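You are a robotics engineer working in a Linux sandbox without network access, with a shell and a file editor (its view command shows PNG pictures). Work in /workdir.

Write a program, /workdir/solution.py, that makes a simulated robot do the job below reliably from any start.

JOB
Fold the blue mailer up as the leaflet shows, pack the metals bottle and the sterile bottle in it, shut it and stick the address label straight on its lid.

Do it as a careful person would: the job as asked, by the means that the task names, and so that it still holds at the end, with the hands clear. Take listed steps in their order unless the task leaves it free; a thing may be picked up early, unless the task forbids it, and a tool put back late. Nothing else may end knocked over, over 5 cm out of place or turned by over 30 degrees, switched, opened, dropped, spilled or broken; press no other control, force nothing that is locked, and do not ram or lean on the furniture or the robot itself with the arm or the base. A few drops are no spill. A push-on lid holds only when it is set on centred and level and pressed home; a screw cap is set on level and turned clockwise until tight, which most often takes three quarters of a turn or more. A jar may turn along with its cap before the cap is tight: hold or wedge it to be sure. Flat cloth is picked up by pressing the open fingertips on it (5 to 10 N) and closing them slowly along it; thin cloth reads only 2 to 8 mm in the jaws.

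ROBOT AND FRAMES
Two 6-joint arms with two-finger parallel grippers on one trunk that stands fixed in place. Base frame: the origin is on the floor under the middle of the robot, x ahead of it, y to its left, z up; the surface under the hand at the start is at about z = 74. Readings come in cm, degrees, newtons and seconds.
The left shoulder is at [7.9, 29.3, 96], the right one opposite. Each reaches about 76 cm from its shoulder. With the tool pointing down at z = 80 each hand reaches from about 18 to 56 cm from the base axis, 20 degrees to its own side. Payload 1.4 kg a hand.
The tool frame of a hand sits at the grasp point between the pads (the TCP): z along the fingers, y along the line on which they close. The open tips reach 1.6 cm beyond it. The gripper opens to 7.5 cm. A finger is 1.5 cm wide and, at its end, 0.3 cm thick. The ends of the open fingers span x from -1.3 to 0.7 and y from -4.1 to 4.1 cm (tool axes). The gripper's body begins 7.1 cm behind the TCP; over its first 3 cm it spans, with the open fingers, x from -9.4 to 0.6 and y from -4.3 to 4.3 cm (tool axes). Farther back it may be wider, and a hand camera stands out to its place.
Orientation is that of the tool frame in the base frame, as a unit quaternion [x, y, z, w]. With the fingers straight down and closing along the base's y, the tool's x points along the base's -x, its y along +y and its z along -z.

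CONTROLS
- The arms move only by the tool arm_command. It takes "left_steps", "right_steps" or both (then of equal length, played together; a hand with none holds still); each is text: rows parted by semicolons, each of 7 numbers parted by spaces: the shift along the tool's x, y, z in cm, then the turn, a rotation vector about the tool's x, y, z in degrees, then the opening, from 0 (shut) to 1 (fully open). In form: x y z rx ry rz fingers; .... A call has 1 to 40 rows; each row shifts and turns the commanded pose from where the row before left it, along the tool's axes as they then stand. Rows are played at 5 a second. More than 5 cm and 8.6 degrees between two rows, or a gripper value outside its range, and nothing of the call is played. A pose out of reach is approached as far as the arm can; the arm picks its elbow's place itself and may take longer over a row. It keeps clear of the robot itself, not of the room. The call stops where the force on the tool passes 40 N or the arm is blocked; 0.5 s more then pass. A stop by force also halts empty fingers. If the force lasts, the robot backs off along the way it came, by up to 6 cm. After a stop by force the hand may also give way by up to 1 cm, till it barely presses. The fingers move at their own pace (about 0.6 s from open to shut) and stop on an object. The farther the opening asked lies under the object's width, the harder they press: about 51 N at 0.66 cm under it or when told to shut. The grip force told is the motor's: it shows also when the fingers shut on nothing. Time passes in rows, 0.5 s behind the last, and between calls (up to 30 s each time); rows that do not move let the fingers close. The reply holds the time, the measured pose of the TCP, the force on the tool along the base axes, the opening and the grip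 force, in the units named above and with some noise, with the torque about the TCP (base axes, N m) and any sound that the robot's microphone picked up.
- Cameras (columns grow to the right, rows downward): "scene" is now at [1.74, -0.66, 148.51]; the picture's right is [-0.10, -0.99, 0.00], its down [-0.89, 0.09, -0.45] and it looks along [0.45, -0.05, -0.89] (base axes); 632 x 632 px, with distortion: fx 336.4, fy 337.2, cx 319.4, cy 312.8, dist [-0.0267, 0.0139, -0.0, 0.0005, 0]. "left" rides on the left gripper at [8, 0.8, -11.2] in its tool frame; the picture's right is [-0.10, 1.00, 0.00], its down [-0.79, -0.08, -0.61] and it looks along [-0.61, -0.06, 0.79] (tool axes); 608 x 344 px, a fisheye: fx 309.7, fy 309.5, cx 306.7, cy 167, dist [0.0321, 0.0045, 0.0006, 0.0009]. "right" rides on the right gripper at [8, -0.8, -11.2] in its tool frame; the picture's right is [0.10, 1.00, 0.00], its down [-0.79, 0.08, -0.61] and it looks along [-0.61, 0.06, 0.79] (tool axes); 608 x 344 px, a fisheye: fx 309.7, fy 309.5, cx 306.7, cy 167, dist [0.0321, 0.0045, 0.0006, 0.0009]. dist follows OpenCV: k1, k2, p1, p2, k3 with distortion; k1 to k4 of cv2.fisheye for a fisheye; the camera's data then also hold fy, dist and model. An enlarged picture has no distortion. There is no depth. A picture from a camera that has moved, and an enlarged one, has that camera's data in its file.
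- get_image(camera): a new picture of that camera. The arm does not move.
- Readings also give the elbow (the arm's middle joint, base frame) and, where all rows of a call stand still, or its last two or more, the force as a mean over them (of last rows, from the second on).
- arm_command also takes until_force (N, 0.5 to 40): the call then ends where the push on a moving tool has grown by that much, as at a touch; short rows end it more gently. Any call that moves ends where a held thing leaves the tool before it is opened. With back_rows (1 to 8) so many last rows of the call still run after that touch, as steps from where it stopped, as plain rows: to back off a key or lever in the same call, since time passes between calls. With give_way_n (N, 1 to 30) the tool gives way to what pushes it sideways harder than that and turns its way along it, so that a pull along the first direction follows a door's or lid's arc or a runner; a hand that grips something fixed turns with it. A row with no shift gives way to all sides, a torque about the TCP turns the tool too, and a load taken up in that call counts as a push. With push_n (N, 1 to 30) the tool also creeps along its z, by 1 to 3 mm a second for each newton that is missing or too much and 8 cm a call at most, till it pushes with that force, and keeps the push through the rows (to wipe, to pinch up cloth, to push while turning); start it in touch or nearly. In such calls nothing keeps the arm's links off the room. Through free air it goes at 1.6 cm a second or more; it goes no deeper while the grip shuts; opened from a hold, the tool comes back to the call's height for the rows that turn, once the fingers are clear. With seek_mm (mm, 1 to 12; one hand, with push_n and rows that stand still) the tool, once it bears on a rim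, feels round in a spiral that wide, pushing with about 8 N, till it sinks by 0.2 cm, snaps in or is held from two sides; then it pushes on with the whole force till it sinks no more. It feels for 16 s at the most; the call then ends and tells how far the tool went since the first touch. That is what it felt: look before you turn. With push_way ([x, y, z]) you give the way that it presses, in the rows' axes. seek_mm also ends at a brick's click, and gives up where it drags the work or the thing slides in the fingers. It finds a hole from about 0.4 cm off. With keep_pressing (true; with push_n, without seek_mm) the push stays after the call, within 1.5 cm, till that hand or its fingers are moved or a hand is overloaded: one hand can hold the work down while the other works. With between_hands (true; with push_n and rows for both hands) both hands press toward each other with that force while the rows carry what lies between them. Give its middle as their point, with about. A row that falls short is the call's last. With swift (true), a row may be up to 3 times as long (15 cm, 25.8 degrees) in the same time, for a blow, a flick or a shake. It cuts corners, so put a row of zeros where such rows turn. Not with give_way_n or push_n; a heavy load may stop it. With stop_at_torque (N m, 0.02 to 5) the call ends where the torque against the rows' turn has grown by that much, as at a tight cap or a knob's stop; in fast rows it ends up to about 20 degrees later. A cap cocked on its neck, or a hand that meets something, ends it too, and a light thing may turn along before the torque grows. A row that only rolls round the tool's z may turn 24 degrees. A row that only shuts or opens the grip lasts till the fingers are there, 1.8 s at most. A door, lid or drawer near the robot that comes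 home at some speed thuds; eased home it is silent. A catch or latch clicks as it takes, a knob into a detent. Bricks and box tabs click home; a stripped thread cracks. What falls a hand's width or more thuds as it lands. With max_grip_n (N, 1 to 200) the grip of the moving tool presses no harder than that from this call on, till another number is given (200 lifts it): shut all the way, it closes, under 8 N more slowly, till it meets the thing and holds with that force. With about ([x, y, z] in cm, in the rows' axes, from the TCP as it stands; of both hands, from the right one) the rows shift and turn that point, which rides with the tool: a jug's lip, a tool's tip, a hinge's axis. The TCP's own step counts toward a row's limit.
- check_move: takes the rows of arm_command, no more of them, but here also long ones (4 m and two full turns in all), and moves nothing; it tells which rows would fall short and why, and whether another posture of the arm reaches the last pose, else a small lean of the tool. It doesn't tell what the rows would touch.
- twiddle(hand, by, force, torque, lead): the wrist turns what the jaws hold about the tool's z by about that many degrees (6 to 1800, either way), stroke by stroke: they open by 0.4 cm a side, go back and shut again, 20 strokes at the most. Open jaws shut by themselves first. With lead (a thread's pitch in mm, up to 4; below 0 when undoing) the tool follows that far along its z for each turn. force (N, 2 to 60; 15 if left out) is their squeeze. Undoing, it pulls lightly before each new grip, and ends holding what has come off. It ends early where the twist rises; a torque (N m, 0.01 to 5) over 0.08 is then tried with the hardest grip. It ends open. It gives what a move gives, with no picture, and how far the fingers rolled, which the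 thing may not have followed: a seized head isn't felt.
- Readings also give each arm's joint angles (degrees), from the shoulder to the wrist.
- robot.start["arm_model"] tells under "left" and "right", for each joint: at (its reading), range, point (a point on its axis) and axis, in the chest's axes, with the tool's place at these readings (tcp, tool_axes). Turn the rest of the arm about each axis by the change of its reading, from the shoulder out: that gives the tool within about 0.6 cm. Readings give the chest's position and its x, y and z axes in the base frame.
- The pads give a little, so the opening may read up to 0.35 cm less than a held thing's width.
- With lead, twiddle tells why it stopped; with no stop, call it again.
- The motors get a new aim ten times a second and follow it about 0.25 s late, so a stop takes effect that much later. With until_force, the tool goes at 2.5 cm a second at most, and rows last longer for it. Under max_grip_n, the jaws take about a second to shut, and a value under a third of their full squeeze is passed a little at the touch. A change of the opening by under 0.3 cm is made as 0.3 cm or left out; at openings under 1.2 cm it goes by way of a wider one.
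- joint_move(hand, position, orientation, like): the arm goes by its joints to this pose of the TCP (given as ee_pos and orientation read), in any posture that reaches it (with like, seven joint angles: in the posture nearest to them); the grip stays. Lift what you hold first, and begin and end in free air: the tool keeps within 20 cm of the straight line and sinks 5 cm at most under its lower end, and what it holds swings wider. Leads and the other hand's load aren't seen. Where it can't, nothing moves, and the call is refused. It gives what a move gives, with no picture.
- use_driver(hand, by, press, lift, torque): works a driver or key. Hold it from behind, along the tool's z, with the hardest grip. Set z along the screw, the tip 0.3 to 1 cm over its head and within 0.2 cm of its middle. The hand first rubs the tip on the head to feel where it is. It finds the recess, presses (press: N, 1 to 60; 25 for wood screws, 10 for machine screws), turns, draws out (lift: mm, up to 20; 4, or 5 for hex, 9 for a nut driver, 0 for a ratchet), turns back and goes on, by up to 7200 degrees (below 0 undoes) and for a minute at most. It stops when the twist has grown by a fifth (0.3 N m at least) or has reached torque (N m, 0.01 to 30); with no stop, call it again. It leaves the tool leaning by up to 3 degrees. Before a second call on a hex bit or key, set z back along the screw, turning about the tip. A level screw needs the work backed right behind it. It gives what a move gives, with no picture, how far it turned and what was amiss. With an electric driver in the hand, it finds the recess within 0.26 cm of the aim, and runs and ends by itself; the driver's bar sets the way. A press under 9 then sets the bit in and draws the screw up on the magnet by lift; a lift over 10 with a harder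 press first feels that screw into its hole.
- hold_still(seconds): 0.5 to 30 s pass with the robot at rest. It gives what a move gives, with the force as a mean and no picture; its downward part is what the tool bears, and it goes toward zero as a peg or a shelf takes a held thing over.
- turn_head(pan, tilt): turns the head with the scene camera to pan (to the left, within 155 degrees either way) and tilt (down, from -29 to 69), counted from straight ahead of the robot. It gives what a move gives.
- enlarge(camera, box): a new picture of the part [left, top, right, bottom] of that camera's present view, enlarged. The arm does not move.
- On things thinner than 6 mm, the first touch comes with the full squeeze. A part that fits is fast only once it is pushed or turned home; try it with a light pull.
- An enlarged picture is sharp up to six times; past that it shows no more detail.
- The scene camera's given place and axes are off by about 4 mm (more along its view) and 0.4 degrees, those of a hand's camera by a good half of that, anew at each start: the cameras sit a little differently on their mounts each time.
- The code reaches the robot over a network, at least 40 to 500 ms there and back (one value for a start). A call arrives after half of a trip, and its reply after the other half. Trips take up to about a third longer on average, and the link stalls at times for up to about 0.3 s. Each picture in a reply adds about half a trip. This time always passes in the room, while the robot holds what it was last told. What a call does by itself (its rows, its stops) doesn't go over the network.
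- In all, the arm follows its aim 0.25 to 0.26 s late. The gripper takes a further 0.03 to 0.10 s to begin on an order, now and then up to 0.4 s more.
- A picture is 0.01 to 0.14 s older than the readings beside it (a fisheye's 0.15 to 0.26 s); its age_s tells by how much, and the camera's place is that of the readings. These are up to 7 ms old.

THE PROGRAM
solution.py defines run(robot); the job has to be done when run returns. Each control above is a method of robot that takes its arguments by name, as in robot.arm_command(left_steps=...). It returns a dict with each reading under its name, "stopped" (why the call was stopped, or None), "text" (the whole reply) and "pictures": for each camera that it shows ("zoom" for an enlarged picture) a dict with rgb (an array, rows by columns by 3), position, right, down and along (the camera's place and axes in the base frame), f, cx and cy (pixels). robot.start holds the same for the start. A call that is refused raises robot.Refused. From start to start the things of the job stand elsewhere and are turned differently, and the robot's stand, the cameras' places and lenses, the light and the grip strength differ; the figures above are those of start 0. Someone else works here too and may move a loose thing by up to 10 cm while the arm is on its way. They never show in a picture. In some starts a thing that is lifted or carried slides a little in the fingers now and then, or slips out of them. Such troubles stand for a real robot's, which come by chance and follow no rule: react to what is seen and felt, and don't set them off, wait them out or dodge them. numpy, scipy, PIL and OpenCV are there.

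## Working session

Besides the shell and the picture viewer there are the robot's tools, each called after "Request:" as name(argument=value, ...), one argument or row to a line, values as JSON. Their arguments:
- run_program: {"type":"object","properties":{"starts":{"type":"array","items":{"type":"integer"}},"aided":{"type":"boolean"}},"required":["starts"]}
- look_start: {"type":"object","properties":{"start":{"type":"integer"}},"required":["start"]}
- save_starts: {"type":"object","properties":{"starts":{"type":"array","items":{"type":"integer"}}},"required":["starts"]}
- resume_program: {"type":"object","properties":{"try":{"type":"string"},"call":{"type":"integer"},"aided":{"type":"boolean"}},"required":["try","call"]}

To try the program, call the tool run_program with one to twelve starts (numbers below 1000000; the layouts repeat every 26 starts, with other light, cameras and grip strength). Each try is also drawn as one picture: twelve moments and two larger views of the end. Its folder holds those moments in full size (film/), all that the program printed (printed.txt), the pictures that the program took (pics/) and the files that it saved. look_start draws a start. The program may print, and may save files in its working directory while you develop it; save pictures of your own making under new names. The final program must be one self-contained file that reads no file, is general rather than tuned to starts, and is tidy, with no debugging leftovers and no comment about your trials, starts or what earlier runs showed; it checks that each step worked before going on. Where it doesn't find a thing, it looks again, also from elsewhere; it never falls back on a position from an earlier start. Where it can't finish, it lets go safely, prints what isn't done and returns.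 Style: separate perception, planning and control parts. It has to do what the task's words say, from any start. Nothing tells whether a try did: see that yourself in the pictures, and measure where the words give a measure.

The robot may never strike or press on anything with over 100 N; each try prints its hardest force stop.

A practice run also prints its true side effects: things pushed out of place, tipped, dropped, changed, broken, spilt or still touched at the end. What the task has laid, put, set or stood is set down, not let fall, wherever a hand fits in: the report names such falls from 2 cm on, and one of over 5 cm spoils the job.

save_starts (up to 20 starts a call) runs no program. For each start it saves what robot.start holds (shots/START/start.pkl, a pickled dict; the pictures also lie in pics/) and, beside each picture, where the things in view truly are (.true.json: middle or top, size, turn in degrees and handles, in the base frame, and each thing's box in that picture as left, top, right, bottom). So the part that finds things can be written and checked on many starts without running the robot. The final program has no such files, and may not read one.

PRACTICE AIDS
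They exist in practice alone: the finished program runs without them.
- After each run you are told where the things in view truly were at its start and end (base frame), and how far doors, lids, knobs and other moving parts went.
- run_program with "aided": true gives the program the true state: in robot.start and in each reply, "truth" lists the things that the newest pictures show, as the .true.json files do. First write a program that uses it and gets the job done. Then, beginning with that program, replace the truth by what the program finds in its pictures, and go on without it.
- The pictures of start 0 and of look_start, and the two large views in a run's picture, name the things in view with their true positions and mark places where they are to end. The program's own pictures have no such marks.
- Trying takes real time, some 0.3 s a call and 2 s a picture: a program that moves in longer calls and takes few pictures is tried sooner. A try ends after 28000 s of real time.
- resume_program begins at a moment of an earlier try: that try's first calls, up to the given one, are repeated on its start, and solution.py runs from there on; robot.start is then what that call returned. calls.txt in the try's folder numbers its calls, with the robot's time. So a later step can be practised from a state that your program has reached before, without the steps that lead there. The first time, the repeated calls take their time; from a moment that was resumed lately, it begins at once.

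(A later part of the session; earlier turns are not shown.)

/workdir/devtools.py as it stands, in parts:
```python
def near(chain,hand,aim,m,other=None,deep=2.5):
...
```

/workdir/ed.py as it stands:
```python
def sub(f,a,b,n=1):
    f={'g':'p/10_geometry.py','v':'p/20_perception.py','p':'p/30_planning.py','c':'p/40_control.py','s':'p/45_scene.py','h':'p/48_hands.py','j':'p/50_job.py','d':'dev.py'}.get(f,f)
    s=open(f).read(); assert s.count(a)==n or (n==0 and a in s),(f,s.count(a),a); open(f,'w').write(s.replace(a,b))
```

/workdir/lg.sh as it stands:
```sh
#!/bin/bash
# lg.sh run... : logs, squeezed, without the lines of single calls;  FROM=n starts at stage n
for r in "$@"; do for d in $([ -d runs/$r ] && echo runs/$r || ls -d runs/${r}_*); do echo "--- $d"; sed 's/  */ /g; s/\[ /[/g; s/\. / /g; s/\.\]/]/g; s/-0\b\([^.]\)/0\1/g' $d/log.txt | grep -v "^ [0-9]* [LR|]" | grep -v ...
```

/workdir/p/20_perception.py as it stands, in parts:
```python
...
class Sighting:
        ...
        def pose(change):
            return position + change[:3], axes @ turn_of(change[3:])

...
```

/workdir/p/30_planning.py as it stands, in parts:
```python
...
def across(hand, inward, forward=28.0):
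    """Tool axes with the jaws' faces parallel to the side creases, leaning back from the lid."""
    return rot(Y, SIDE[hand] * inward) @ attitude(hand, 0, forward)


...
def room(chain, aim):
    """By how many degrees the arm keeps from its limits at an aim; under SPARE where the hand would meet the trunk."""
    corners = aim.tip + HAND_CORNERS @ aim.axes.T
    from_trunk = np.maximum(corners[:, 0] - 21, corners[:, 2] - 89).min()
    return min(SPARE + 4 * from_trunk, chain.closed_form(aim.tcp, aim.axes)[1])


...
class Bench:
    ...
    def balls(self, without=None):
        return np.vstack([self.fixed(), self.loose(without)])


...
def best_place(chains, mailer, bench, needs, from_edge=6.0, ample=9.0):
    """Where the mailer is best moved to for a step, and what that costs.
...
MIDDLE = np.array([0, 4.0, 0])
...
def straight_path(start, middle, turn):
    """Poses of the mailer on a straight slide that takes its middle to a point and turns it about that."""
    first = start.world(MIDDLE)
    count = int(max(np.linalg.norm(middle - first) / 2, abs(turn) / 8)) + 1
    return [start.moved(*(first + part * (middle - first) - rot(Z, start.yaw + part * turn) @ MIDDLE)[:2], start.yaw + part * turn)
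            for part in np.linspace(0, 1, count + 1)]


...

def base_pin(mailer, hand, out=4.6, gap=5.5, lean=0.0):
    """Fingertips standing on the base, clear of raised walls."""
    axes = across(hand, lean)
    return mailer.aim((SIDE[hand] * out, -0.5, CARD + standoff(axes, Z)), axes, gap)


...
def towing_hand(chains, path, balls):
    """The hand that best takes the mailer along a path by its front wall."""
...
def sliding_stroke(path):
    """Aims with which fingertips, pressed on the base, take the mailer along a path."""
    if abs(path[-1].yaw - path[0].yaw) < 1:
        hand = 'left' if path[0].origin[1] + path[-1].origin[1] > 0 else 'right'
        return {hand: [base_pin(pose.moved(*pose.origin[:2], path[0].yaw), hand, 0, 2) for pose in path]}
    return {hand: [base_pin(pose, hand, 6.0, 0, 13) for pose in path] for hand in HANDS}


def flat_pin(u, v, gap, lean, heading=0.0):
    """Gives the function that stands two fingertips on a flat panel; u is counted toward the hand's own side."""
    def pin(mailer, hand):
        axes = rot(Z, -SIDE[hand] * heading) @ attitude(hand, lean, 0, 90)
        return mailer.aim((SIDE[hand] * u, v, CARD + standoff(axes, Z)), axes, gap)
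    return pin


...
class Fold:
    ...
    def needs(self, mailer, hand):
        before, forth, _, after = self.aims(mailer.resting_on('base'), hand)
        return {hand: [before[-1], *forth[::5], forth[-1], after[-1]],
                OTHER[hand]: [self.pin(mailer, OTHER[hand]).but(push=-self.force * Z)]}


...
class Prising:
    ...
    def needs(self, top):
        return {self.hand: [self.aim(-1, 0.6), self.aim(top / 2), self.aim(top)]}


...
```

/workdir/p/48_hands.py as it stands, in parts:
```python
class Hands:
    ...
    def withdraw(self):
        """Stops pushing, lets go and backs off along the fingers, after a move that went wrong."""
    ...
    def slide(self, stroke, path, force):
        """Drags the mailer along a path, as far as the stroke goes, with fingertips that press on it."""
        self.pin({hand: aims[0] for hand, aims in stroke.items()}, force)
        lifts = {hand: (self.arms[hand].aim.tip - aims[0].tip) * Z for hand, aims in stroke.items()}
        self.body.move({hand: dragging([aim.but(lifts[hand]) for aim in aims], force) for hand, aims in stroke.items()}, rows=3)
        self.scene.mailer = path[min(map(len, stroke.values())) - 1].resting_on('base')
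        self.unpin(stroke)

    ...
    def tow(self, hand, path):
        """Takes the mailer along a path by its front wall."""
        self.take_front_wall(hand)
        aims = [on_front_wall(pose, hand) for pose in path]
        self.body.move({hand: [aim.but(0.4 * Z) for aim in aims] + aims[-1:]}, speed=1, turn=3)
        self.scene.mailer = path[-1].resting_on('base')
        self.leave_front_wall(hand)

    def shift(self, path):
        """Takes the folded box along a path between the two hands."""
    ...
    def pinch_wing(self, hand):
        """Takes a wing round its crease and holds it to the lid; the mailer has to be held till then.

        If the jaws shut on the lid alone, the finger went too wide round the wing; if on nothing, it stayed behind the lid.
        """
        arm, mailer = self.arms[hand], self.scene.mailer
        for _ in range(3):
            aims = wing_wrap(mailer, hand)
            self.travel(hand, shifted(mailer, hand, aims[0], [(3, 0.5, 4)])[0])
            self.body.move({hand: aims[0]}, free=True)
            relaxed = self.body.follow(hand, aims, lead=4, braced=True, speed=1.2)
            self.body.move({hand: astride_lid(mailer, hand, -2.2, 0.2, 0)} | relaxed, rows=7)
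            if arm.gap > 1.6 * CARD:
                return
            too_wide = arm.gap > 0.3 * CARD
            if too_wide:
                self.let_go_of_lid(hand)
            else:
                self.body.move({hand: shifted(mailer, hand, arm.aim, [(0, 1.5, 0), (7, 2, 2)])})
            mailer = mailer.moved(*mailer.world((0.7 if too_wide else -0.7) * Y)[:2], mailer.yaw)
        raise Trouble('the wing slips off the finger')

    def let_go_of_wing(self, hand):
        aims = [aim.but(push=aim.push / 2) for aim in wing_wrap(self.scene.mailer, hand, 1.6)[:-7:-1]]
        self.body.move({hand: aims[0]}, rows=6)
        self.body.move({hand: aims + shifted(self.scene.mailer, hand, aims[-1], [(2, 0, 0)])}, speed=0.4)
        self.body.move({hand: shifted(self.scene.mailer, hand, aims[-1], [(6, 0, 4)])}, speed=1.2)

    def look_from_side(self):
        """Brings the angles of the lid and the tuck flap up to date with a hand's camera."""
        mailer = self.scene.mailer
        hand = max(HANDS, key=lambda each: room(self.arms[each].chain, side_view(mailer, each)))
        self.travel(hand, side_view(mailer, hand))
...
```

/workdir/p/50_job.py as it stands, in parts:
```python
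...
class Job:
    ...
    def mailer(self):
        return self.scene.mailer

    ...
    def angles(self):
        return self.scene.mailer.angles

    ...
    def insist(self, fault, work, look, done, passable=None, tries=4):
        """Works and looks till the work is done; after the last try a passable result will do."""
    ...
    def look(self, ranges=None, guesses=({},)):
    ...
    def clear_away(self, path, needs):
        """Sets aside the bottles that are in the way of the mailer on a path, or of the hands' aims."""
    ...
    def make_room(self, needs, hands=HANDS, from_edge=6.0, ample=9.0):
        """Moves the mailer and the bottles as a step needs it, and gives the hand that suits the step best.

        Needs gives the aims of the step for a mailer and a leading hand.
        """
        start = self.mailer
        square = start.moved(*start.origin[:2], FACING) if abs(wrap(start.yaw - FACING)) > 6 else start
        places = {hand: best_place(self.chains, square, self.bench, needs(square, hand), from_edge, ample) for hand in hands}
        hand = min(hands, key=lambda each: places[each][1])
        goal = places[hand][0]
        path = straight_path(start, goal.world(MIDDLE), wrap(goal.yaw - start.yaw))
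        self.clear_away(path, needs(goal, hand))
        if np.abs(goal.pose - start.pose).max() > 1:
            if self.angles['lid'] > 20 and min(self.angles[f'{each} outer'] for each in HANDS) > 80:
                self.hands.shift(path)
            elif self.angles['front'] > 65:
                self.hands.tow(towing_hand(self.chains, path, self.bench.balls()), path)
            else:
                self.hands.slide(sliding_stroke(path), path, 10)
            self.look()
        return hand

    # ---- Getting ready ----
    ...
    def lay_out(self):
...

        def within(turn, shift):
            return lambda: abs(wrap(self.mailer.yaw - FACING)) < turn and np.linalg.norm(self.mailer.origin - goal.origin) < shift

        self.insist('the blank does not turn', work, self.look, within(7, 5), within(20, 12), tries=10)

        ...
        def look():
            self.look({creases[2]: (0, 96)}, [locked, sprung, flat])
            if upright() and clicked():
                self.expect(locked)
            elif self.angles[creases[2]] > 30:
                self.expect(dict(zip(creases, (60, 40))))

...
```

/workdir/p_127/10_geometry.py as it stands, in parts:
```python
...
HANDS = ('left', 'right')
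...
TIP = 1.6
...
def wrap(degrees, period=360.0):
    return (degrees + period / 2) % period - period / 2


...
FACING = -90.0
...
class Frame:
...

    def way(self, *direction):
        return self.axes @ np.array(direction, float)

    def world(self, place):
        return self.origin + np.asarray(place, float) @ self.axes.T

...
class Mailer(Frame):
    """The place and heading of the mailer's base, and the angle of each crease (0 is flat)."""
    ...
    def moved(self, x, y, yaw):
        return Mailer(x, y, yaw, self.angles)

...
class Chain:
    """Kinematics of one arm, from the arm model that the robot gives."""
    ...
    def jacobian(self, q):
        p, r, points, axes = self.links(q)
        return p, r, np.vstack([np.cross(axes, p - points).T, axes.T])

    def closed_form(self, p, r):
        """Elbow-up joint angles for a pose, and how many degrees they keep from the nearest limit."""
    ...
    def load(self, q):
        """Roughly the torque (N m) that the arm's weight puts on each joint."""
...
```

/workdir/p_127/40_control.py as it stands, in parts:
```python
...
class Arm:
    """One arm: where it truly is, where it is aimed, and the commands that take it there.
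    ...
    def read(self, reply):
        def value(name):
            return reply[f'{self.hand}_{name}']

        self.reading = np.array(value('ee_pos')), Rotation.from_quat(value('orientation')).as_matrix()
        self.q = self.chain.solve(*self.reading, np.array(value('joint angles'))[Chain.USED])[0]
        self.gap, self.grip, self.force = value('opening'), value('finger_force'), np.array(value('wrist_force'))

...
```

```bash
cd /workdir; sed 's/  */ /g; s/\[ /[/g; s/\. / /g; s/\.\]/]/g' runs/128_start107/log.txt | cut -c1-170 | head -70
```

```text
== 3 raising the front and back walls
 prise#218-227 left 25
 look#229 (33.6 -4.7 -93)d[0.1 0.1]+0 ov0.96 front=16?
 230 R[20.2 -0.3 15.4]3.9/0 <12 F[-1 3 1] | [0.1 -0.1] 0 back=53? LBE=22
 aim [0 -3.5 10.4] push [0 0 0] q [5 -1 120 50 77 -16] lag [48.8 11.8 0.9 -20.3 34.4 72.2] trim [0 0 0 0 0 0] off 23.1 34 3
 231 R[11.4 -2.1 13.1]3.0/0 <4 F[0 0 1] | [0.1 -0.1] 0 back=53 LBE=22?
 aim [0 -3.5 10.4] push [0 0 0] q [29 3 122 42 91 16] lag [24.9 8.6 -1.1 -12.3 20.7 40.8] trim [0 0 0 0 0 0] off 13.1 26 3
 232 R[-0.1 -3.7 10.6]2.0/0 <1 F[4 -2 0] | [0.1 -0.1] 0 back=53 LBE=22
 aim [0 -3.5 10.4] push [0 0 0] q [54 11 121 30 111 56] lag [-0.2 0.2 0.2 -0.2 0.6 0.6] trim [0 0 0 0 0 0] off 1.0 2 5
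 234 R[0.2 -1.6 5.8]2.0/0 <-2 F[2 -2 -0] | [0.1 -0.1] 0 back=53 LBE=22
 aim [0 -0.5 1.4] push [0 0 0] q [48 22 117 27 105 52] lag [0.8 10.7 -4.2 -2.5 3.9 -0.4] trim [0 0 0 0 0 0] off 5.2 6 3
 235 R[0.1 -0.6 2.1]2.0/0 <-6 F[3 -2 0] | [0.1 -0.1] 0 back=53 LBE=22
 aim [0 -0.5 1.4] push [0 0 0] q [48 31 113 25 107 51] lag [0.8 1.7 -0.7 -0.4 1.8 0 ] trim [0 0 0 0 0 0] off 1.4 3 3
 236 R[0.1 -0.4 1.4]2.0/0 <-7 F[4 -1 2] | [0.1 -0.1] 0 back=53 LBE=22
 aim [0 -0.5 1.4] push [0 0 0] q [49 33 113 24 109 52] lag [0.2 -0 0.1 -0.1 0.1 -0.3] trim [0 0 0 0 0 0] off 0.9 2 3
 237 R[-0.2 -0.3 0.8]2.0/0 <-7 F[-0 1 6] | [0.1 -0.1] 0 back=53 LBE=22
 aim [0 -0.5 0.4] push [0 0 -10] q [49 34 114 22 109 51] lag [-0.1 0.5 0.1 0 -0.2 0.3] trim [0 0 0 0 0 0] off 4.8 9 5
 238 R[-0.1 -0.2 0.8]2.0/1 <-7 F[-3 2 3] | [0.1 -0.1] 0 back=53 LBE=22
 aim [-0.2 -0.3 0.8] push [0 0 -10] q [49 34 114 22 109 51] lag [0.1 0.2 -0 -0.1 -0.2 0.1] trim [0 0 0 0 0 0] off 3.1 6 2
 239 R[-0.1 -0.2 0.8]2.0/0 <-7 F[-1 0 6] | [0.1 -0.1] 0 back=53 LBE=22
 aim [-0.1 -0.2 0.8] push [0 0 -10] q [49 34 114 22 109 51] lag [-0.1 -0.1 -0.1 0.1 -0.1 0 ] trim [0 0 0 0 0 0] off 4.3 8 2
 240 R[0.4 1.7 0.9]2.0/0 <-3 F[-2 1 -2] | [0.4 1.5] 0 back=50 LBE=22
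 aim [0.8 10 0.8] push [0.4 5 -10 ] q [47 31 121 10 111 49] lag [-10.6 6.9 -12.1 -0.9 -5.8 -10.4] trim [0 0 0 0 0 0] off 9.0 2 3
 241 R[1.3 4 1 ]2.0/0 <-3 F[2 -2 2] | [0.4 1.6] 0 back=50 LBE=22
 aim [0.8 10 0.8] push [0.4 5 -10 ] q [44 31 122 5 112 47] lag [-7.6 7.2 -13.7 4.6 -6.6 -7.9] trim [0 0 0 0 0 0] off 6.7 6 3
 242 R[1.3 5.7 1 ]2.0/0 <-2 F[3 -3 2] | [0.4 1.6] 0 back=50 LBE=22
 aim [0.8 10 0.8] push [0.4 5 -10 ] q [42 32 119 5 111 44] lag [-5.5 5.6 -10.9 4.6 -5.8 -5.7] trim [0 0 0 0 0 0] off 5.1 6 3
 243 R[1.6 7.3 1 ]2.0/0 <-3 F[2 -4 1] | [0.4 1.6] 0 back=50 LBE=22
 aim [0.8 10 0.8] push [0.4 5 -10 ] q [40 34 117 5 111 42] lag [-3.5 4.1 -8.1 4 -5 -3.6] trim [0 0 0 0 0 0] off 3.8 6 3
 244 R[1.6 9.1 1 ]2.0/0 <-2 F[2 -3 1] | [-0.2 3.4] -7 back=50 LBE=22
 aim [0.8 10 0.8] push [0.4 5 -10 ] q [38 36 113 6 109 41] lag [-1.2 2.4 -5 3.4 -3.5 -1.7] trim [0 0 0 0 0 0] off 2.9 6 3
 245 R[1.7 10.7 1 ]2.0/0 <-2 F[3 -4 2] | [-0 4.4] -5 back=48 LBE=22
 aim [0.8 10 0.8] push [0.4 5 -10 ] q [36 37 110 7 108 39] lag [0.5 0.6 -1.6 2.4 -2.7 0.1] trim [0 0 0 0 0 0] off 3.0 6 3
 246 R[1.7 11.1 1 ]2.0/0 <-2 F[2 -3 2] | [-0 4.6] -5 back=47 LBE=22
 aim [0.8 10 0.8] push [0.4 5 -10 ] q [35 38 109 7 108 38] lag [0.9 0.1 -0.5 1.9 -2.4 0.6] trim [0 0 0 0 0 0] off 3.1 6 3
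 247 R[0.4 2.2 3 ]2.0/0 <-0 F[-3 2 -0] | [-0.7 -5.6] -5 back=47 LBE=22
 aim [0.9 -2.4 11 ] push [0 0 0] q [35 35 109 5 109 38] lag [3.1 -13.7 -2.1 21.5 0 3.5] trim [0 0 0 0 0 0] off 10.6 3 3
 248 R[0 1.4 7.2]2.0/0 <-0 F[2 0 -2] | [-0.7 -4.8] -5 back=47 LBE=22
 aim [0.9 -2.4 11 ] push [0 0 0] q [37 29 108 12 110 39] lag [1.9 -7.2 -1.2 14.1 -0.6 2.3] trim [0 0 0 0 0 0] off 6.4 4 3
 249 R[0.3 -0.9 11.4]2.0/0 <-1 F[1 0 -3] | [-0.7 -4.8] -5 back=47 LBE=22
 aim [0.9 -2.4 11 ] push [0 0 0] q [39 21 108 22 111 41] lag [-0 0 -0.6 4.6 -1.5 0.3] trim [0 0 0 0 0 0] off 1.7 2 3
 250 R[0.4 -1.6 12.8]2.0/0 <-1 F[0 1 -2] | [-0.7 -4.8] -5 back=47 LBE=22
 aim [0.9 -2.4 11 ] push [0 0 0] q [39 19 107 25 111 41] lag [-0.6 2.5 -0.5 1.8 -1.7 -0.3] trim [0 0 0 0 0 0] off 0.4 2 4
 slide#229-250 7/7 -> [44 -6 -453]
 look#252 (37.9 -4.7 -98)d[-1.3 0.4]+0 ov0.93 
 253 | [0.2 1.3] 0 back=47? LBE=22?
 aim [-0 2 15.4] push [0 0 0] q [2 -1 116 50 74 -20] lag [39.2 20.7 -18.4 -9.1 35.2 68.6] trim [0 0 0 0 0 0] off 23.0 39 3
 254 R[11.6 0.6 17.1]2.0/0 <7 F[3 -3 -2] | [0.2 1.3] 0 back=47 LBE=22?
 aim [-0 2 15.4] push [0 0 0] q [23 6 109 46 90 13] lag [18.1 13.6 -11.5 -4.6 18.9 36 ] trim [0 0 0 0 0 0] off 13.1 25 3
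 255 R[-0.6 2.3 17 ]2.0/0 <3 F[3 -2 -1] | [0.2 1.3] 0 back=47 LBE=22
 aim [-0 2 15.4] push [0 0 0] q [42 17 99 38 110 48] lag [-1 2.9 -1.5 2.8 -1.4 0.2] trim [0 0 0 0 0 0] off 1.7 3 5
 257 R[-0.4 2.4 11.9]2.0/0 <1 F[0 1 2] | [0.2 1.3] 0 back=47 LBE=22
 aim [0 -0.5 1.4] push [0 0 0] q [42 21 105 29 111 49] lag [2.3 10.6 11.2 -17.8 -0.6 2.3] trim [0 0 0 0 0 0] off 12.1 4 3
 258 R[-0.6 2.3 6.8]2.0/0 <1 F[-0 0 1] | [0.2 1.3] 0 back=47 LBE=22
 aim [0 -0.5 1.4] push [0 0 0] q [42 27 110 19 111 49] lag [2 5.2 5.9 -7.1 -0.8 2.3] trim [0 0 0 0 0 0] off 7.3 4 3
 259 R[-0.8 1 3.5]2.0/0 <1 F[-1 0 2] | [0.2 0.7] 0 back=47 LBE=22
 aim [0 -0.5 1.4] push [0 0 0] q [44 30 115 11 112 52] lag [0.2 2.3 0.9 0.4 -1.6 0.1] trim [0 0 0 0 0 0] off 3.8 4 3
 260 R[-1 1 2.9]2.0/0 <2 F[0 1 2] | [0.2 0.4] 0 back=47 LBE=22
 aim [0 -0.5 1.4] push [0 0 0] q [45 30 116 10 112 52] lag [-0.1 1.4 0.6 1.9 -1.9 -0.3] trim [0 0 0 0 0 0] off 3.4 5 3
 261 R[0.2 -0.3 0.7]2.0/1 <-1 F[-1 1 3] | [0.2 -0.2] 0 back=48 LBE=22
 aim [0 -0.5 0.4] push [0 0 -6] q [44 33 117 10 111 51] lag [-0.1 0.4 -0.4 0.1 -1.2 0.4] trim [0 0 0 0 0 0] off 5.0 9 4
 262 R[0.3 -0.2 0.8]2.0/1 <-1 F[-3 3 0] | [0.2 -0.2] 0 back=48 LBE=22
 aim [0.2 -0.3 0.7] push [0 0 -6] q [45 33 117 10 111 51] lag [-0.2 0.1 0.1 -0.3 -0.5 0.1] trim [0 0 0 0 0 0] off 3.4 6 2
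 263 R[0.3 -0.3 0.8]2.0/0 <-1 F[-3 1 0] | [0.3 -0.2] 0 back=48 LBE=22
 aim [0.3 -0.2 0.8] push [0 0 -6] q [45 33 118 9 112 51] lag [-0.2 0.3 -0.6 0.7 -0.2 0.4] trim [0 0 0 0 0 0] off 3.3 7 2
 264 R[-0.4 0.8 3.2]2.0/0 <1 F[0 1 -2] | [0.3 -0.2] 0 back=48 LBE=22
 aim [0.3 -3.3 10.8] push [0 0 0] q [45 29 117 9 113 50] lag [4 -12.5 -4.1 22.1 -0.3 5 ] trim [0 0 0 0 0 0] off 9.8 3 3
 265 R[-0.5 -0.4 7.8]2.0/0 <2 F[0 0 -1] | [0.3 -0.2] 0 back=48 LBE=22
 aim [0.3 -3.3 10.8] push [0 0 0] q [47 21 116 18 114 53] lag [2.3 -4.7 -2.9 13.1 -1 2.5] trim [0 0 0 0 0 0] off 5.1 3 3
 266 R[-0.3 -2.3 11.2]2.0/0 <1 F[1 1 -2] | [0.3 -0.2] 0 back=48 LBE=22
```

```bash
cd /workdir; cat > t61.py <<'E'
exec(open('off.py').read())
print(CH['right'].limits.T, CH['left'].limits.T)
for hand in HANDS:
  for x in (34,39,44):
    m=Mailer(x,-5,-92)
    for nm,aim in (('now',base_pin(m,hand,0,2)),('lean15',base_pin(m,hand,0,2,15)),('f15',m.aim((0,-1.5,.5),across(hand,10,12),2))):
        c=CH[hand]; q,sp=c.closed_form(aim.tcp,aim.axes)
        _,axes,jac=c.jacobian(q); push=np.array([5,0,-10.])
        tq=jac.T@np.r_[push,np.cross(TIP*axes[:,2],push)]/100
        print(hand,x,nm,q.round(),round(room(c,aim)),'lead',np.degrees(tq/Chain.STIFFNESS), 'band', (Arm.BAND_PER_LOAD*np.abs(c.load(q)-tq)))
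E
python3 t61.py; sed 's/  */ /g; s/\[ /[/g; s/\. / /g; s/\.\]/]/g' runs/128_start107/log.txt | grep -v "^ [0-9]* [LR|]" | grep -v "^ aim" | tail -5
```

```text
[[-148.  -88.    2.  -88.    2. -118.]
 [ 173.  118.  175.   88.  178.  118.]] [[-148.  -88.    2.  -88.    2. -118.]
 [ 173.  118.  175.   88.  178.  118.]]
left 34 now [ 57.  42. 100.  20. 113.  51.] 3 lead [-1.3  2.6  0.9 -1.2  2.1 -0. ] band [0.2 0.8 0.4 0.4 0.5 0. ]
left 34 lean15 [ 53.  36. 116.  -1. 103.  51.] 3 lead [-1.3  2.6  1.   1.7  3.9 -0.7] band [0.2 0.7 0.4 0.4 0.6 0.1]
left 34 f15 [49. 42. 99. 23. 92. 48.] 9 lead [-1.3  2.5  0.8 -2.5  5.5 -0.5] band [0.2 0.8 0.4 0.5 0.8 0.1]
left 39 now [ 51.  47.  91.  23. 111.  46.] 23 lead [-1.3  2.8  1.  -1.4  1.9 -0. ] band [0.2 0.9 0.4 0.5 0.4 0. ]
left 39 lean15 [ 47.  41. 107.   2. 100.  46.] 23 lead [-1.3  2.8  1.   1.2  3.9 -0.7] band [0.2 0.8 0.4 0.4 0.6 0.1]
left 39 f15 [45. 49. 87. 29. 91. 44.] 29 lead [-1.3  2.7  0.8 -3.   5.3 -0.5] band [0.2 0.9 0.5 0.6 0.7 0.1]
left 44 now [ 47.  53.  79.  27. 109.  41.] 43 lead [-1.3  3.   1.1 -1.5  1.8 -0. ] band [0.2 0.9 0.4 0.5 0.4 0. ]
left 44 lean15 [42. 47. 96.  7. 97. 42.] 43 lead [-1.3  3.   1.1  0.9  3.9 -0.7] band [0.2 0.8 0.4 0.4 0.6 0.1]
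left 44 f15 [40. 56. 72. 36. 90. 40.] 43 lead [-1.3  2.9  0.9 -3.5  5.1 -0.5] band [0.2 1.  0.5 0.6 0.7 0.1]
right 34 now [ 48.  30. 123.   8. 111.  46.] 3 lead [-0.9  2.   0.5 -1.7  1.7  0. ] band [0.2 0.7 0.4 0.5 0.4 0. ]
right 34 lean15 [ 42.  26. 136. -12.  99.  45.] 2 lead [-0.9  1.9  0.5  0.8  3.6 -0.6] band [0.2 0.6 0.4 0.4 0.6 0.1]
right 34 f15 [ 39.  31. 120.  13.  90.  42.] 9 lead [-0.9  1.9  0.3 -3.6  5.  -0.4] band [0.2 0.7 0.4 0.6 0.7 0.1]
right 39 now [ 42.  35. 114.  10. 109.  41.] 23 lead [-0.9  2.2  0.5 -1.9  1.5  0. ] band [0.2 0.7 0.4 0.5 0.4 0. ]
right 39 lean15 [ 37.  31. 126.  -8.  97.  40.] 22 lead [-0.9  2.2  0.6  0.5  3.6 -0.6] band [0.2 0.6 0.4 0.5 0.5 0.1]
right 39 f15 [ 34.  37. 109.  18.  89.  37.] 29 lead [-0.9  2.1  0.3 -4.   4.7 -0.4] band [0.2 0.8 0.5 0.7 0.6 0.1]
right 44 now [ 37.  41. 103.  13. 107.  36.] 43 lead [-0.9  2.5  0.7 -2.   1.3  0. ] band [0.2 0.8 0.4 0.6 0.3 0. ]
right 44 lean15 [ 32.  37. 115.  -3.  94.  37.] 42 lead [-0.9  2.4  0.7  0.1  3.6 -0.6] band [0.2 0.7 0.4 0.5 0.5 0.1]
right 44 f15 [31. 44. 95. 25. 88. 34.] 49 lead [-0.9  2.4  0.5 -4.4  4.5 -0.4] band [0.2 0.9 0.5 0.7 0.6 0.1]
 slide#229-250 7/7 -> [44 -6 -453]
 look#252 (37.9 -4.7 -98)d[-1.3 0.4]+0 ov0.93 
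 look#269 (37.8 -4.8 -98)d[0.1 0.2]+0 ov0.97 
 RESET 275 right [-0.4 2.7 -1.4 3.3 -0.4 -0.6]
 push_round#281-293 left front 0.1
```

```bash
cd /workdir; cat > e128.py <<'E'
exec(open('ed.py').read())
sub('p','''def base_pin(mailer, hand, out=4.6, gap=5.5, lean=0.0):
    """Fingertips standing on the base, clear of raised walls."""
    axes = across(hand, lean)
''','''def base_pin(mailer, hand, out=4.6, gap=5.5, lean=0.0, forward=28.0):
    """Fingertips standing on the base, clear of raised walls."""
    axes = across(hand, lean, forward)
''')
sub('p','''        return {hand: [base_pin(pose.moved(*pose.origin[:2], path[0].yaw), hand, 0, 2) for pose in path]}
    return {hand: [base_pin(pose, hand, 6.0, 0, 13) for pose in path] for hand in HANDS}
''','''        return {hand: [flat_pin(0, 0, 2, 22)(pose, hand) for pose in path]}
    return {hand: [base_pin(pose, hand, 6.0, 0, 13, 14) for pose in path] for hand in HANDS}
''')
sub('j','''        start = self.mailer
        square = start.moved(*start.origin[:2], FACING) if abs(wrap(start.yaw - FACING)) > 6 else start
        places = {hand: best_place(self.chains, square, self.bench, needs(square, hand), from_edge, ample) for hand in hands}
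        hand = min(hands, key=lambda each: places[each][1])
        goal = places[hand][0]
        path = straight_path(start, goal.world(MIDDLE), wrap(goal.yaw - start.yaw))
        self.clear_away(path, needs(goal, hand))
        if np.abs(goal.pose - start.pose).max() > 1:
            if self.angles['lid'] > 20 and min(self.angles[f'{each} outer'] for each in HANDS) > 80:
                self.hands.shift(path)
            elif self.angles['front'] > 65:
                self.hands.tow(towing_hand(self.chains, path, self.bench.balls()), path)
            else:
                self.hands.slide(sliding_stroke(path), path, 10)
            self.look()
        return hand
''','''        for _ in range(3):
            start = self.mailer
            square = start.moved(*start.origin[:2], FACING) if abs(wrap(start.yaw - FACING)) > 6 else start
            places = {hand: best_place(self.chains, square, self.bench, needs(square, hand), from_edge, ample) for hand in hands}
            hand = min(hands, key=lambda each: places[each][1])
            goal = places[hand][0]
            path = straight_path(start, goal.world(MIDDLE), wrap(goal.yaw - start.yaw))
            self.clear_away(path, needs(goal, hand))
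            if not goal.near(start, 1, 1):
                self.move_mailer(path)
            if goal.near(self.mailer, 2.5, 7):
                break
        return hand

    def move_mailer(self, path):
        try:
            if self.angles['lid'] > 20 and min(self.angles[f'{hand} outer'] for hand in HANDS) > 80:
                self.hands.shift(path)
            elif self.angles['front'] > 65:
                self.hands.tow(towing_hand(self.chains, path, self.bench.balls()), path)
            else:
                self.hands.slide(sliding_stroke(path), path, 11)
        except Trouble:
            self.hands.withdraw()
        self.look()
''')
sub('g','''    def way(self, *direction):''','''    def near(self, other, shift, turn):
        return np.linalg.norm(self.origin - other.origin) < shift and abs(wrap(self.yaw - other.yaw)) < turn

    def way(self, *direction):''')
sub('j','''        def within(turn, shift):
            return lambda: abs(wrap(self.mailer.yaw - FACING)) < turn and np.linalg.norm(self.mailer.origin - goal.origin) < shift

        self.insist('the blank does not turn', work, self.look, within(7, 5), within(20, 12), tries=10)''','''        self.insist('the blank does not turn', work, self.look, lambda: goal.near(self.mailer, 5, 7),
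                    lambda: goal.near(self.mailer, 12, 20), tries=10)''')
E
python3 e128.py; for s in 108 109 111 112 114 117; do FROM=4 W=100 ./lg.sh 127_start$s | grep -E "^ *!|STOP|RESET|LACK|stray|SOUND.*thud|---" | cut -c1-130; done; for s in 108 109 111 112 114 117; do grep -c "" /dev/null; grep "done #" runs/127_start$s/log.txt | awk '{printf "%s ",$2}'; echo; done
```

```text
--- runs/127_start108
 STOP 447 stopped in row 2 (left hand): the held thing left the tool; the commanded pose is now the 
 RESET 585 left [-0.1 2.6 -3.7 1.9 0.1 0 ]
 STOP 615 stopped in row 5 (right hand): the held thing left the tool; the commanded pose is now the
--- runs/127_start109
 STOP 431 stopped in row 5 (left hand): the held thing left the tool; the commanded pose is now the 
 STOP 477 stopped in row 7 (right hand): the held thing left the tool; the commanded pose is now the
 STOP 479 stopped in row 1 (right hand): the held thing left the tool; the commanded pose is now the
 RESET 505 right [16.7 -5.3 -11.9 16.9 25.1 8.2]
 STOP 529 stopped in row 7 (right hand): the held thing left the tool; the commanded pose is now the
--- runs/127_start111
--- runs/127_start112
 RESET 279 left [-0.3 -0.1 3.7 -2.1 -0.9 0 ]
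 STOP 431 stopped in row 1 (left hand): the held thing left the tool; the commanded pose is now the 
 RESET 454 right [0.1 1.4 -3.3 2 -0.3 -0.2]
--- runs/127_start114
 STOP 442 stopped in row 7 (left hand): the held thing left the tool; the commanded pose is now the 
--- runs/127_start117
0
#12 #24 #88 #275 #361 #453 #510 #581 #636 #679 
0
#12 #69 #133 #313 #407 #551 #603 #645 #696 #735 
0
#12 #24 #88 #245 #340 #421 #465 #507 #556 #595 
0
#12 #24 #88 #272 #349 #439 #495 #548 #597 #636 
0
#12 #24 #88 #287 #380 #451 #506 #548 #603 #642 
0
#12 #56 #120 #283 #358 #437 #491 #562 #611 
```

```bash
cd /workdir; FROM=5 W=140 ./lg.sh 127_start109 | sed -n '/== 5/,/== 6/p'; grep -A1 -E "^ +(49[5-9]|50[0-7]) " runs/127_start109/log.txt | sed 's/  */ /g; s/\[ /[/g; s/\. / /g; s/\.\]/]/g' | sed -E 's/\| .*//' | cut -c1-170 | grep -v "^--"
```

```text
== 5 rolling the side walls
 STOP 431 stopped in row 5 (left hand): the held thing left the tool; the commanded pose is now the measured one
 SOUND 439 heard: click, click
 lock_side#433-441 left clicks 2
 look#443 (41.2 -3.3 -92)d[0.3 -0.3]-1 ov0.98 LO=90 LT=85(15)
 tow#443-450 left -> [36 4 -92]
 look#453 (35.4 4.0 -92)d[0.4 -0.2]0 ov0.97 
 STOP 477 stopped in row 7 (right hand): the held thing left the tool; the commanded pose is now the measured one
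 STOP 479 stopped in row 1 (right hand): the held thing left the tool; the commanded pose is now the measured one
 lock_side#480-504 right clicks 0
 RESET 505 right [16.7 -5.3 -11.9 16.9 25.1 8.2]
 look#507 (40.1 10.7 -101)d[0.5 -0.2]-1 ov0.97 RO=52? RT=54(36)
 tow#507-514 left -> [40 11 -90]
 look#517 (40.0 10.9 -90)d[0.5 -0.2]-1 ov0.97 RFE=88(78) RT=54(41)
 STOP 529 stopped in row 7 (right hand): the held thing left the tool; the commanded pose is now the measured one
 SOUND 547 heard: click, click
 lock_side#536-549 right clicks 2
 look#551 (41.3 12.5 -91)d[0.4 -0.2]-1 ov0.97 RO=90 RT=87(0) RI=92(0)
 done #551 t0 cpu15
== 6 folding the wings and the tuck flap
 495 R[4.9 1.4 6.4]3.4/0 <7 F[-3 2 0] 
 aim [8.1 -1.1 2.4] push [0 0 0] q [48 26 111 18 106 45] lag [6.2 12.8 -10.6 17.9 13.4 0.5] trim [-0 0 -0 0 0 -0] off 4.6 22 8
 496 R[5.9 1.6 5.5]0.0/0 <21 F[-4 2 -1] 
 aim [9.3 -1 2 ] push [0 0 0] q [43 20 129 -6 99 46] lag [6.5 7.6 -8.4 19 14.5 -2.6] trim [-0 0 -0 0 0 -0] off 4.3 21 12
 497 R[6.1 -1.1 2.7]0.0/0 <18 F[1 1 2] 
 aim [9.3 -1 2 ] push [0 0 -12] q [45 25 129 -3 97 45] lag [4.7 3.8 -8 16 16.3 -2.3] trim [-0 0 -0 0 0 -0] off 7.4 25 5
 498 R[9.7 -2.2 1.4]0.0/0 <-0 F[3 -1 1] 
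 aim [9.6 -1 2 ] push [0 0 -12] q [49 29 122 15 110 43] lag [4.4 5.4 -9.6 10.8 11.9 1.8] trim [-0 0 -0 0 0 -0] off 5.7 25 8
 499 R[9.3 -1.9 1.7]0.0/0 <-4 F[3 -1 1] 
 aim [9.7 -1 2 ] push [0 0 -12] q [51 31 117 20 113 43] lag [4.1 6.7 -10.2 12.1 12.1 2.9] trim [-0 0 -0 0 0 -0] off 5.6 25 6
 500 R[8.9 -1.5 2 ]0.0/0 <-7 F[3 -2 1] 
 aim [9.8 -1 2.1] push [0 0 -12] q [52 33 112 25 115 43] lag [4.3 7.8 -10.1 12.9 12.7 4.2] trim [-0 0 -0 0 0 -0] off 5.7 24 6
 501 R[8.5 -1.4 2.3]0.0/0 <-11 F[4 -1 2] 
 aim [9.9 -1 2.1] push [0 0 -12] q [53 36 107 31 117 45] lag [3.9 9.1 -10.7 14.2 12.7 4.5] trim [-0 0 -0 0 0 -0] off 5.7 24 6
 502 R[8.1 -1 2.4]0.0/0 <-15 F[4 -1 1] 
 aim [10 -1 2.2] push [0 0 -12] q [54 40 101 36 119 46] lag [4 9.8 -10.6 15.6 13 5.3] trim [-0 0 -0 0 0 -0] off 5.8 24 6
 503 R[4.8 1.5 6.4]3.4/0 <7 F[-3 3 -1] 
 aim [8.1 -1 2.4] push [0 0 0] q [48 27 110 18 106 45] lag [6.1 12.4 -9.9 17.5 13.5 0.5] trim [-0 0 -0 0 0 -0] off 4.7 21 8
 504 R[5.8 -1.3 14.2]3.4/0 <8 F[-2 2 -2] 
 aim [6.2 -4.2 9.5] push [0 0 0] q [51 13 110 32 108 49] lag [8.6 18.8 -16 20.5 11.7 2.5] trim [-0 0 -0 0 0 -0] off 4.4 22 7
 505 R[27 0.1 13 ]3.4/0 <43 F[-2 1 -0] 
 aim [26.1 -1.4 17 ] push [0 0 0] q [-7 3 130 32 49 -33] lag [16.8 -5.3 -12 16.9 25.1 8.2] trim [-0 0 -0 0 0 -0] off 5.4 22 11
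```

```bash
cd /workdir; grep -A1 -E "^ +(46[4-9]|47[0-9]|48[0-1]) " runs/127_start109/log.txt | sed 's/  */ /g; s/\[ /[/g; s/\. / /g; s/\.\]/]/g' | sed -E 's/\| .*(RO=[0-9]*).*/\1/; s/\| .*//; s/L\[[^]]*\][^F]*F\[[^]]*\]//; s/trim \[[^]]*\]//' | cut -c1-150 | grep -v "^--" | paste - - | cut -c1-210; grep -n "x≥21\|21" exp/*.py 2>/dev/null | head -0; ls exp | tr '\n' ' '
```

```text
 464  R[13.3 0.8 1.9]0.0/40 <56 F[7 -0 -3] RO=23	 aim [12.6 0.5 2.6] push [-1 0 1] q [15 40 152 -64 53 44] lag [0.8 -0.7 -0.1 -0.4 -1.4 0.2]  off 2.3 4 5
 465  R[11.2 0.1 3.3]0.0/40 <58 F[2 0 -5] RO=55	 aim [11.6 0.5 3.3] push [-1.2 0 0.7] q [18 38 152 -64 53 47] lag [-0.9 -0.3 -0 0.5 0 -0.6]  off 1.9 3 4
 466  R[10.2 0.1 4 ]0.0/40 <59 F[3 -1 -3] RO=73	 aim [10.7 0.5 3.8] push [-1.4 0 0.3] q [20 36 152 -62 54 48] lag [-0.8 0.2 0 0.1 0.6 -0.2]  off 1.5 2 2
 467  R[11.3 0.5 5.4]3.0/0 <57 F[-1 1 -4] RO=76	 aim [11.4 0.3 5.3] push [-1 0 0] q [19 29 153 -55 56 45] lag [0.1 -0 0.2 0.5 0.1 0.1]  off 0.5 1 5
 468  R[10.2 0 5.6]3.3/0 <57 F[1 1 2] RO=86	 aim [10.5 -0 5.2] push [-2 0 0] q [21 29 153 -57 57 47] lag [-0.3 0.3 0 0.5 0.4 -0.3]  off 0.4 1 2
 469  R[9.5 -0.3 5.3]3.8/0 <57 F[2 1 2] RO=90	 aim [9.6 -0.3 5.1] push [-3 0 -1] q [23 30 153 -58 59 49] lag [-0.1 -0 -0.1 0.5 0.3 -0.3]  off 0.7 1 2
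 470  R[8.9 -0.3 5 ]4.1/1 <57 F[4 -1 5] RO=90	 aim [8.8 -0.6 4.6] push [-2 0 -2] q [25 32 153 -60 61 50] lag [0.4 0.5 -0.2 0.6 0.1 -0.4]  off 1.2 2 2
 471  R[8.4 -0.8 3.9]3.8/0 <42 F[0 1 -2] RO=88	 aim [8.4 -1 3.9] push [-2 0 -3] q [32 23 149 -39 76 45] lag [-0.1 -0.2 0 0.6 -0.5 0.1]  off 1.1 3 6
 472  R[8.2 -1.1 3.2]3.5/1 <27 F[1 2 -0] RO=90	 aim [8.5 -1 3 ] push [-1 0 -3] q [40 20 140 -18 90 43] lag [-0 0.3 0.2 -0.2 0.8 0.1]  off 1.4 4 7
 473  R[8.4 -1.2 2.3]2.5/0 <14 F[2 -1 2] RO=90	 aim [8.8 -1 2.3] push [-1 0 -3] q [46 23 132 -5 102 43] lag [-0.5 -0.2 -0.2 0.6 0.5 -0.7]  off 2.0 5 6
 474  R[9 -1.6 1.9]2.5/0 <12 F[2 -2 2] RO=89	 aim [-4.8 -5.4 3 ] push [0 0 0] q [34 18 133 15 66 -51] lag [-0.1 0.2 0.5 -0.8 0.3 -0.8]  off 1.1 2 8
 475  R[9 -1.6 1.9]2.5/0 <12 F[4 -1 1] RO=89	 aim [-4.8 -5.4 10 ] push [0 0 0] q [34 8 126 32 67 -53] lag [0.1 -0.4 0.5 -0.6 -0.3 0.3]  off 1.2 2 7
 476 R[9 -1.7 1.9]2.5/1 <12 F[2 -2 4] RO=89	 aim [-25.9 -3.3 17 ] push [0 0 0] q [-11 2 114 59 68 -39] lag [0.2 -0.7 1.1 -0.6 -0.1 0.1]  off 0.2 2 16
 477 R[9.4 -1.3 1.7]1.5/5 <-5 F[0 -0 1] RO=90	 aim [9.2 -1 2 ] push [-0.5 0 -3 ] q [51 30 117 17 115 44] lag [0.2 -0.3 -0.2 -0.3 0.6 -0.5]  off 1.2 3 7
 478 R[9.4 -1.4 1.7]1.5/5 <-5 F[3 -1 2] RO=90	 aim [-25.9 -3.3 17 ] push [0 0 0] q [-10 2 114 59 68 -38] lag [0.1 -0.7 1.2 -0.7 -0.2 -0.4]  off 0.2 1 1
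 479 R[9.4 -1.3 1.6]1.2/4 <-5 F[-0 -0 1] RO=90	 aim [9.2 -1 2 ] push [-0.5 0 -3 ] q [51 31 117 17 115 45] lag [0.1 -0.6 -0 -0.4 0.5 -0.8]  off 1.1 3 5
 480 R[9 -1.2 1.7]0.6/43 <-4 F[3 -1 5] RO=90	 aim [-25.9 -3.3 17 ] push [0 0 0] q [-10 2 114 59 68 -38] lag [0.1 -0.6 1.2 -0.6 -0.3 -0.8]  off 0.2 1 4
 481 R[8.3 -0.9 1.9]0.6/41 <-0 F[-3 1 4] RO=90	 aim [9.3 -1 2 ] push [0 0 -12] q [50 29 119 13 112 44] lag [-0.3 -0.9 1.4 0.2 0.9 -0.8]  off 4.5 8 5
_r.py _s.py e1.py e10.py e11.py e12.py e13.py e2.py e3.py e4.py e5.py e6.py e7.py e8.py e9.py f1.py f2.py f3.py f4.py f5.py g0.py g1.py g2.py g3.py g4.py g5.py g6.py g7.py g8.py h1.py i1.py i2.py i3.py j1.py k1.py k2.py l0.py l1.py l2.py l3.py m1.py n1.py old_upright.py x1.py 
```

```bash
cd /workdir; grep -A1 -E "^ +(48[2-9]|49[0-4]) " runs/127_start109/log.txt | sed 's/  */ /g; s/\[ /[/g; s/\. / /g; s/\.\]/]/g' | sed -E 's/\| (\[[^]]*\] [-0-9]*).*(RO=[0-9]*).*(RT=[0-9]*).*/\1 \2 \3/; s/L\[[^]]*\][^F]*F\[[^]]*\]//; s/trim \[[^]]*\]//' | cut -c1-150 | grep -v "^--" | paste - - | cut -c1-210; sed -n 483,486p runs/127_start109/calls.txt | cut -c1-400;  cat exp/x1.py | head -30; cat chk.py | head -30
```

```text
 482 R[8 -0.6 2.1]0.6/40 <1 F[-1 0 3] [-0.9 -0.7] 1 RO=90 RT=68	 aim [9.6 -1 2 ] push [0 0 -12] q [50 29 119 13 112 44] lag [3.5 4.8 -7.4 12.6 9.6 1.3]  off 8.0 27 8
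 483 R[8 -0.8 2.5]0.6/41 <-1 F[5 -1 4] [-0.8 -0.7] 1 RO=90 RT=69	 aim [9.7 -1 2 ] push [0 0 -12] q [51 30 116 18 112 44] lag [4.3 7.5 -9.4 14.2 12.1 2.4]  off 7.4 28 6
 484 R[7 -0.4 3 ]0.6/42 <-4 F[4 -1 3] [-2 -0.2] 1 RO=90 RT=70	 aim [9.8 -1 2.1] push [0 0 -12] q [52 33 111 23 114 45] lag [4.2 8.6 -8.9 15.3 13 2.9]  off 8.1 29 6
 485 R[6.3 -0 3.4]0.6/43 <-6 F[6 -2 5] [-2.8 0.2] 1 RO=90 RT=70	 aim [9.9 -1 2.1] push [0 0 -12] q [53 35 106 28 117 46] lag [4 10.3 -9.5 17.2 13.3 3.1]  off 8.5 30 6
 486 R[5.4 0.2 3.9]0.6/45 <-9 F[6 -1 7] [-3.7 0.6] 1 RO=90 RT=72	 aim [10 -1 2.2] push [0 0 -12] q [54 38 99 34 118 47] lag [3.8 11.4 -8.9 18.1 14 3.5]  off 9.1 31 6
 487 R[3.2 2.5 8.9]3.4/0 <12 F[-3 2 -1] [-7 4] -8 RO=52 RT=54	 aim [5.4 0.2 3.9] push [0 0 0] q [48 24 110 17 105 47] lag [6.5 13.5 -11.3 16.8 13.4 0.1]  off 4.8 20 10
 488 R[5.8 1.7 5.6]0.0/15 <20 F[-3 2 -2] [-7 4] -8 RO=52 RT=54	 aim [9.3 -1 2 ] push [0 0 0] q [43 21 128 -5 99 47] lag [6.5 7.5 -7.8 18.2 14.3 -3.6]  off 4.5 22 12
 489 R[6.1 -1.1 2.7]0.0/14 <17 F[0 1 2] [-7 4] -8 RO=52 RT=54	 aim [9.3 -1 2 ] push [0 0 -12] q [46 25 128 -2 97 46] lag [4.6 3.6 -7.7 15.6 16.1 -2.5]  off 7.3 25 5
 490 R[9.6 -2.2 1.4]0.0/14 <-1 F[2 -1 0] [-7 4] -8 RO=52 RT=54	 aim [9.6 -1 2 ] push [0 0 -12] q [50 29 122 15 110 44] lag [4.2 5.5 -9.6 10.5 11.7 1.5]  off 5.7 25 8
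 491 R[9.3 -1.8 1.8]0.0/15 <-4 F[3 -1 1] [-7 4] -8 RO=52 RT=54	 aim [9.7 -1 2 ] push [0 0 -12] q [51 31 117 20 112 44] lag [4.4 6.8 -10 11.9 12.4 2.6]  off 5.7 25 6
 492 R[8.9 -1.6 2.1]0.0/15 <-7 F[4 -1 0] [-7 4] -8 RO=52 RT=54	 aim [9.8 -1 2.1] push [0 0 -12] q [52 33 112 26 115 44] lag [4.1 7.9 -10 12.7 12.6 3.9]  off 5.7 24 6
 493 R[8.4 -1.3 2.2]0.0/14 <-11 F[5 -1 1] [-7 4] -8 RO=52 RT=54	 aim [9.9 -1 2.1] push [0 0 -12] q [53 36 106 31 117 45] lag [4 8.6 -10 13.8 12.8 4.4]  off 5.8 24 6
 494 R[8.1 -1.1 2.4]0.0/14 <-15 F[5 -2 1] [-7 4] -8 RO=52 RT=54	 aim [10 -1 2.2] push [0 0 -12] q [54 40 101 37 120 46] lag [3.8 9.7 -10.5 15.3 12.7 5 ]  off 5.8 24 6
483 957.5 s arm_command
484 959.3 s arm_command
485 961.1 s arm_command
486 963.1 s arm_command
def x1(j,b,hand='left'):
    other=OTHER[hand]; H=j.hands; move=b.move; m=j.mailer; s=SIDE[hand]
    wall=SideWall(j.mailer,hand); H.pin({other:base_pin(j.mailer,other)},24)
    curl,double=wall.curl(),wall.double(); arm=b.arms[hand]
    outside = curl[0].but(wall.mailer.way(2 * wall.side, 0, 0))
    excess = H.touch_off(hand, outside)
    move({hand: outside.but(excess * Z)}, speed=0.4)
    b.follow(hand, [aim.but(excess * Z, push=aim.push) for aim in curl], lead=4, speed=1.2)
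    move({hand: double[0]}, rows=8)
    for aim in double[1:-1]+[wall.astride(0.3,-1.7,2.0,14,1.2,1,3)]:
        move({hand: aim}, speed=0.65, grip=10, trimmed=True); arm.take_up_lag()
    def x2():
        move({hand: arm.actual.but(gap=0,push=-4*Z)}, rows=5, grip=15)
        j.save()
        o=b.arms[other]; here=o.actual.but(gap=o.aim.gap)
        ax=across(other,62,36); top=m.aim((s*10.0,2.8,5.3),ax,0)
        move({other:[here,here.but(5*Z,gap=0)]})
        move({other:shifted(m,hand,top,[(-7,-0.5,3),(-2,0,1.6),(0,0,1.3)])},free=True)
        move({other:[top,top.but(push=-3*Z)]},speed=.4)
        move({hand: arm.aim}, rows=3, grip=5)
        for f in (8,12,16,20):
            move({other: o.actual.but(gap=0,push=-f*Z)}, rows=4,grip=5)
            if b.heard('click')>1: break
        move({other:[o.actual.but(gap=0),top.but(2*Z)]})
        move({hand:arm.actual.but(gap=3)},rows=4)
    x2()
exec(open('p/10_geometry.py').read())
import pickle
np.set_printoptions(precision=1,suppress=True,linewidth=170)
ST=pickle.load(open('shots/20/start.pkl','rb')); CH={h:Chain(ST,h) for h in HANDS}
def grid(poly,step=.55):
    p=np.array(poly,'f'); lo,hi=p.min(0),p.max(0); G=[(u,v) for u in np.arange(lo[0]+.2,hi[0],step*1.5) for v in np.arange(lo[1]+.2,hi[1],step*1.5) if cv2.pointPolygonTest(p,(float(u),float(v)),False)>0]
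    for a,b in zip(p,np.roll(p,-1,0)):
        k=int(np.linalg.norm(b-a)/.35)+1; G+=[a+(b-a)*i/k for i in range(k)]
    return np.array(G)
GR={k:grid(v[3]) for k,v in PANELS.items()}
POLY={k:np.array(v[3],'f') for k,v in PANELS.items()}
FR={}; AT=(40,0)
def cloud(m):
    P=[];L=[]; FR.update({k:m.frame(k) for k in PANELS})
    for k in PANELS:
        t,s=m.frame(k); P.append(GR[k]@t[:,:2].T+s); L+=[k]*len(GR[k])
    return np.vstack(P),np.array(L)
def seg(P,a,b,r):
    a=np.array(a,float);b=np.array(b,float); t=np.clip((P-a)@(b-a)/((b-a)@(b-a)),0,1); return np.linalg.norm(P-a-t[:,None]*(b-a),axis=1)-r
def sdf(P,tip,R,g,h):
    Q=(P-tip)@R; x,y,d=Q[:,0],np.abs(Q[:,1]),-Q[:,2]; t=np.maximum(.22+.177*d,.75+.387*(d-3))
    f=np.max([x-.6,(-.6-.93*d-x)*.73,-9.4-x,g/2-y,(y-g/2-t)*.95,-d,d-8.7],0)
    b=np.max([x-.6,-9.4-x,y-4.5,8.7-d,d-12],0)
    s=SIDE[h]; m=Mailer(*AT,-90); Rw=m.axes@R; q=CH[h].closed_form(m.world(tip)-1.6*Rw[:,2],Rw)[0]; _,_,pt,ax=CH[h].links(q)
    w=tip+R@[-4.4,0,-16.6]; a5=ax[4]@m.axes; j4=m.local(pt[3]); el=m.local(pt[2]); a5=a5*np.sign(np.cross(a5,w-j4)@np.cross(Z,(w-m.local(pt[0]))*[1,1,0]))
    arm=np.min([seg(P,w,w+5.5*a5,3.4),seg(P,w,j4,3.6),seg(P,j4,el,4)],0)
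    return np.array([f,b,seg(Q,(-4.4,0,-14),(-4.4,0,-19),3.6),np.minimum(np.linalg.norm(Q-[8,-.8*s,-12.8],axis=1)-2.1,seg(Q,(-1,0,-16),(8,-.8*s,-12.8),.8)),arm])
PIECE=['finger','body','motor','cam','arm']
def hpts(g,h):
    P=[(x,s*(g/2+t),-d) for d in (0,1.5,3,5,7,8.7) for x in np.linspace(.6,max(-9.4,-.6-.93*d),2+int(d/2)) for s in(-1,1) for t in (0,max(.22+.177*d,.75+.387*(d-3)))]
```

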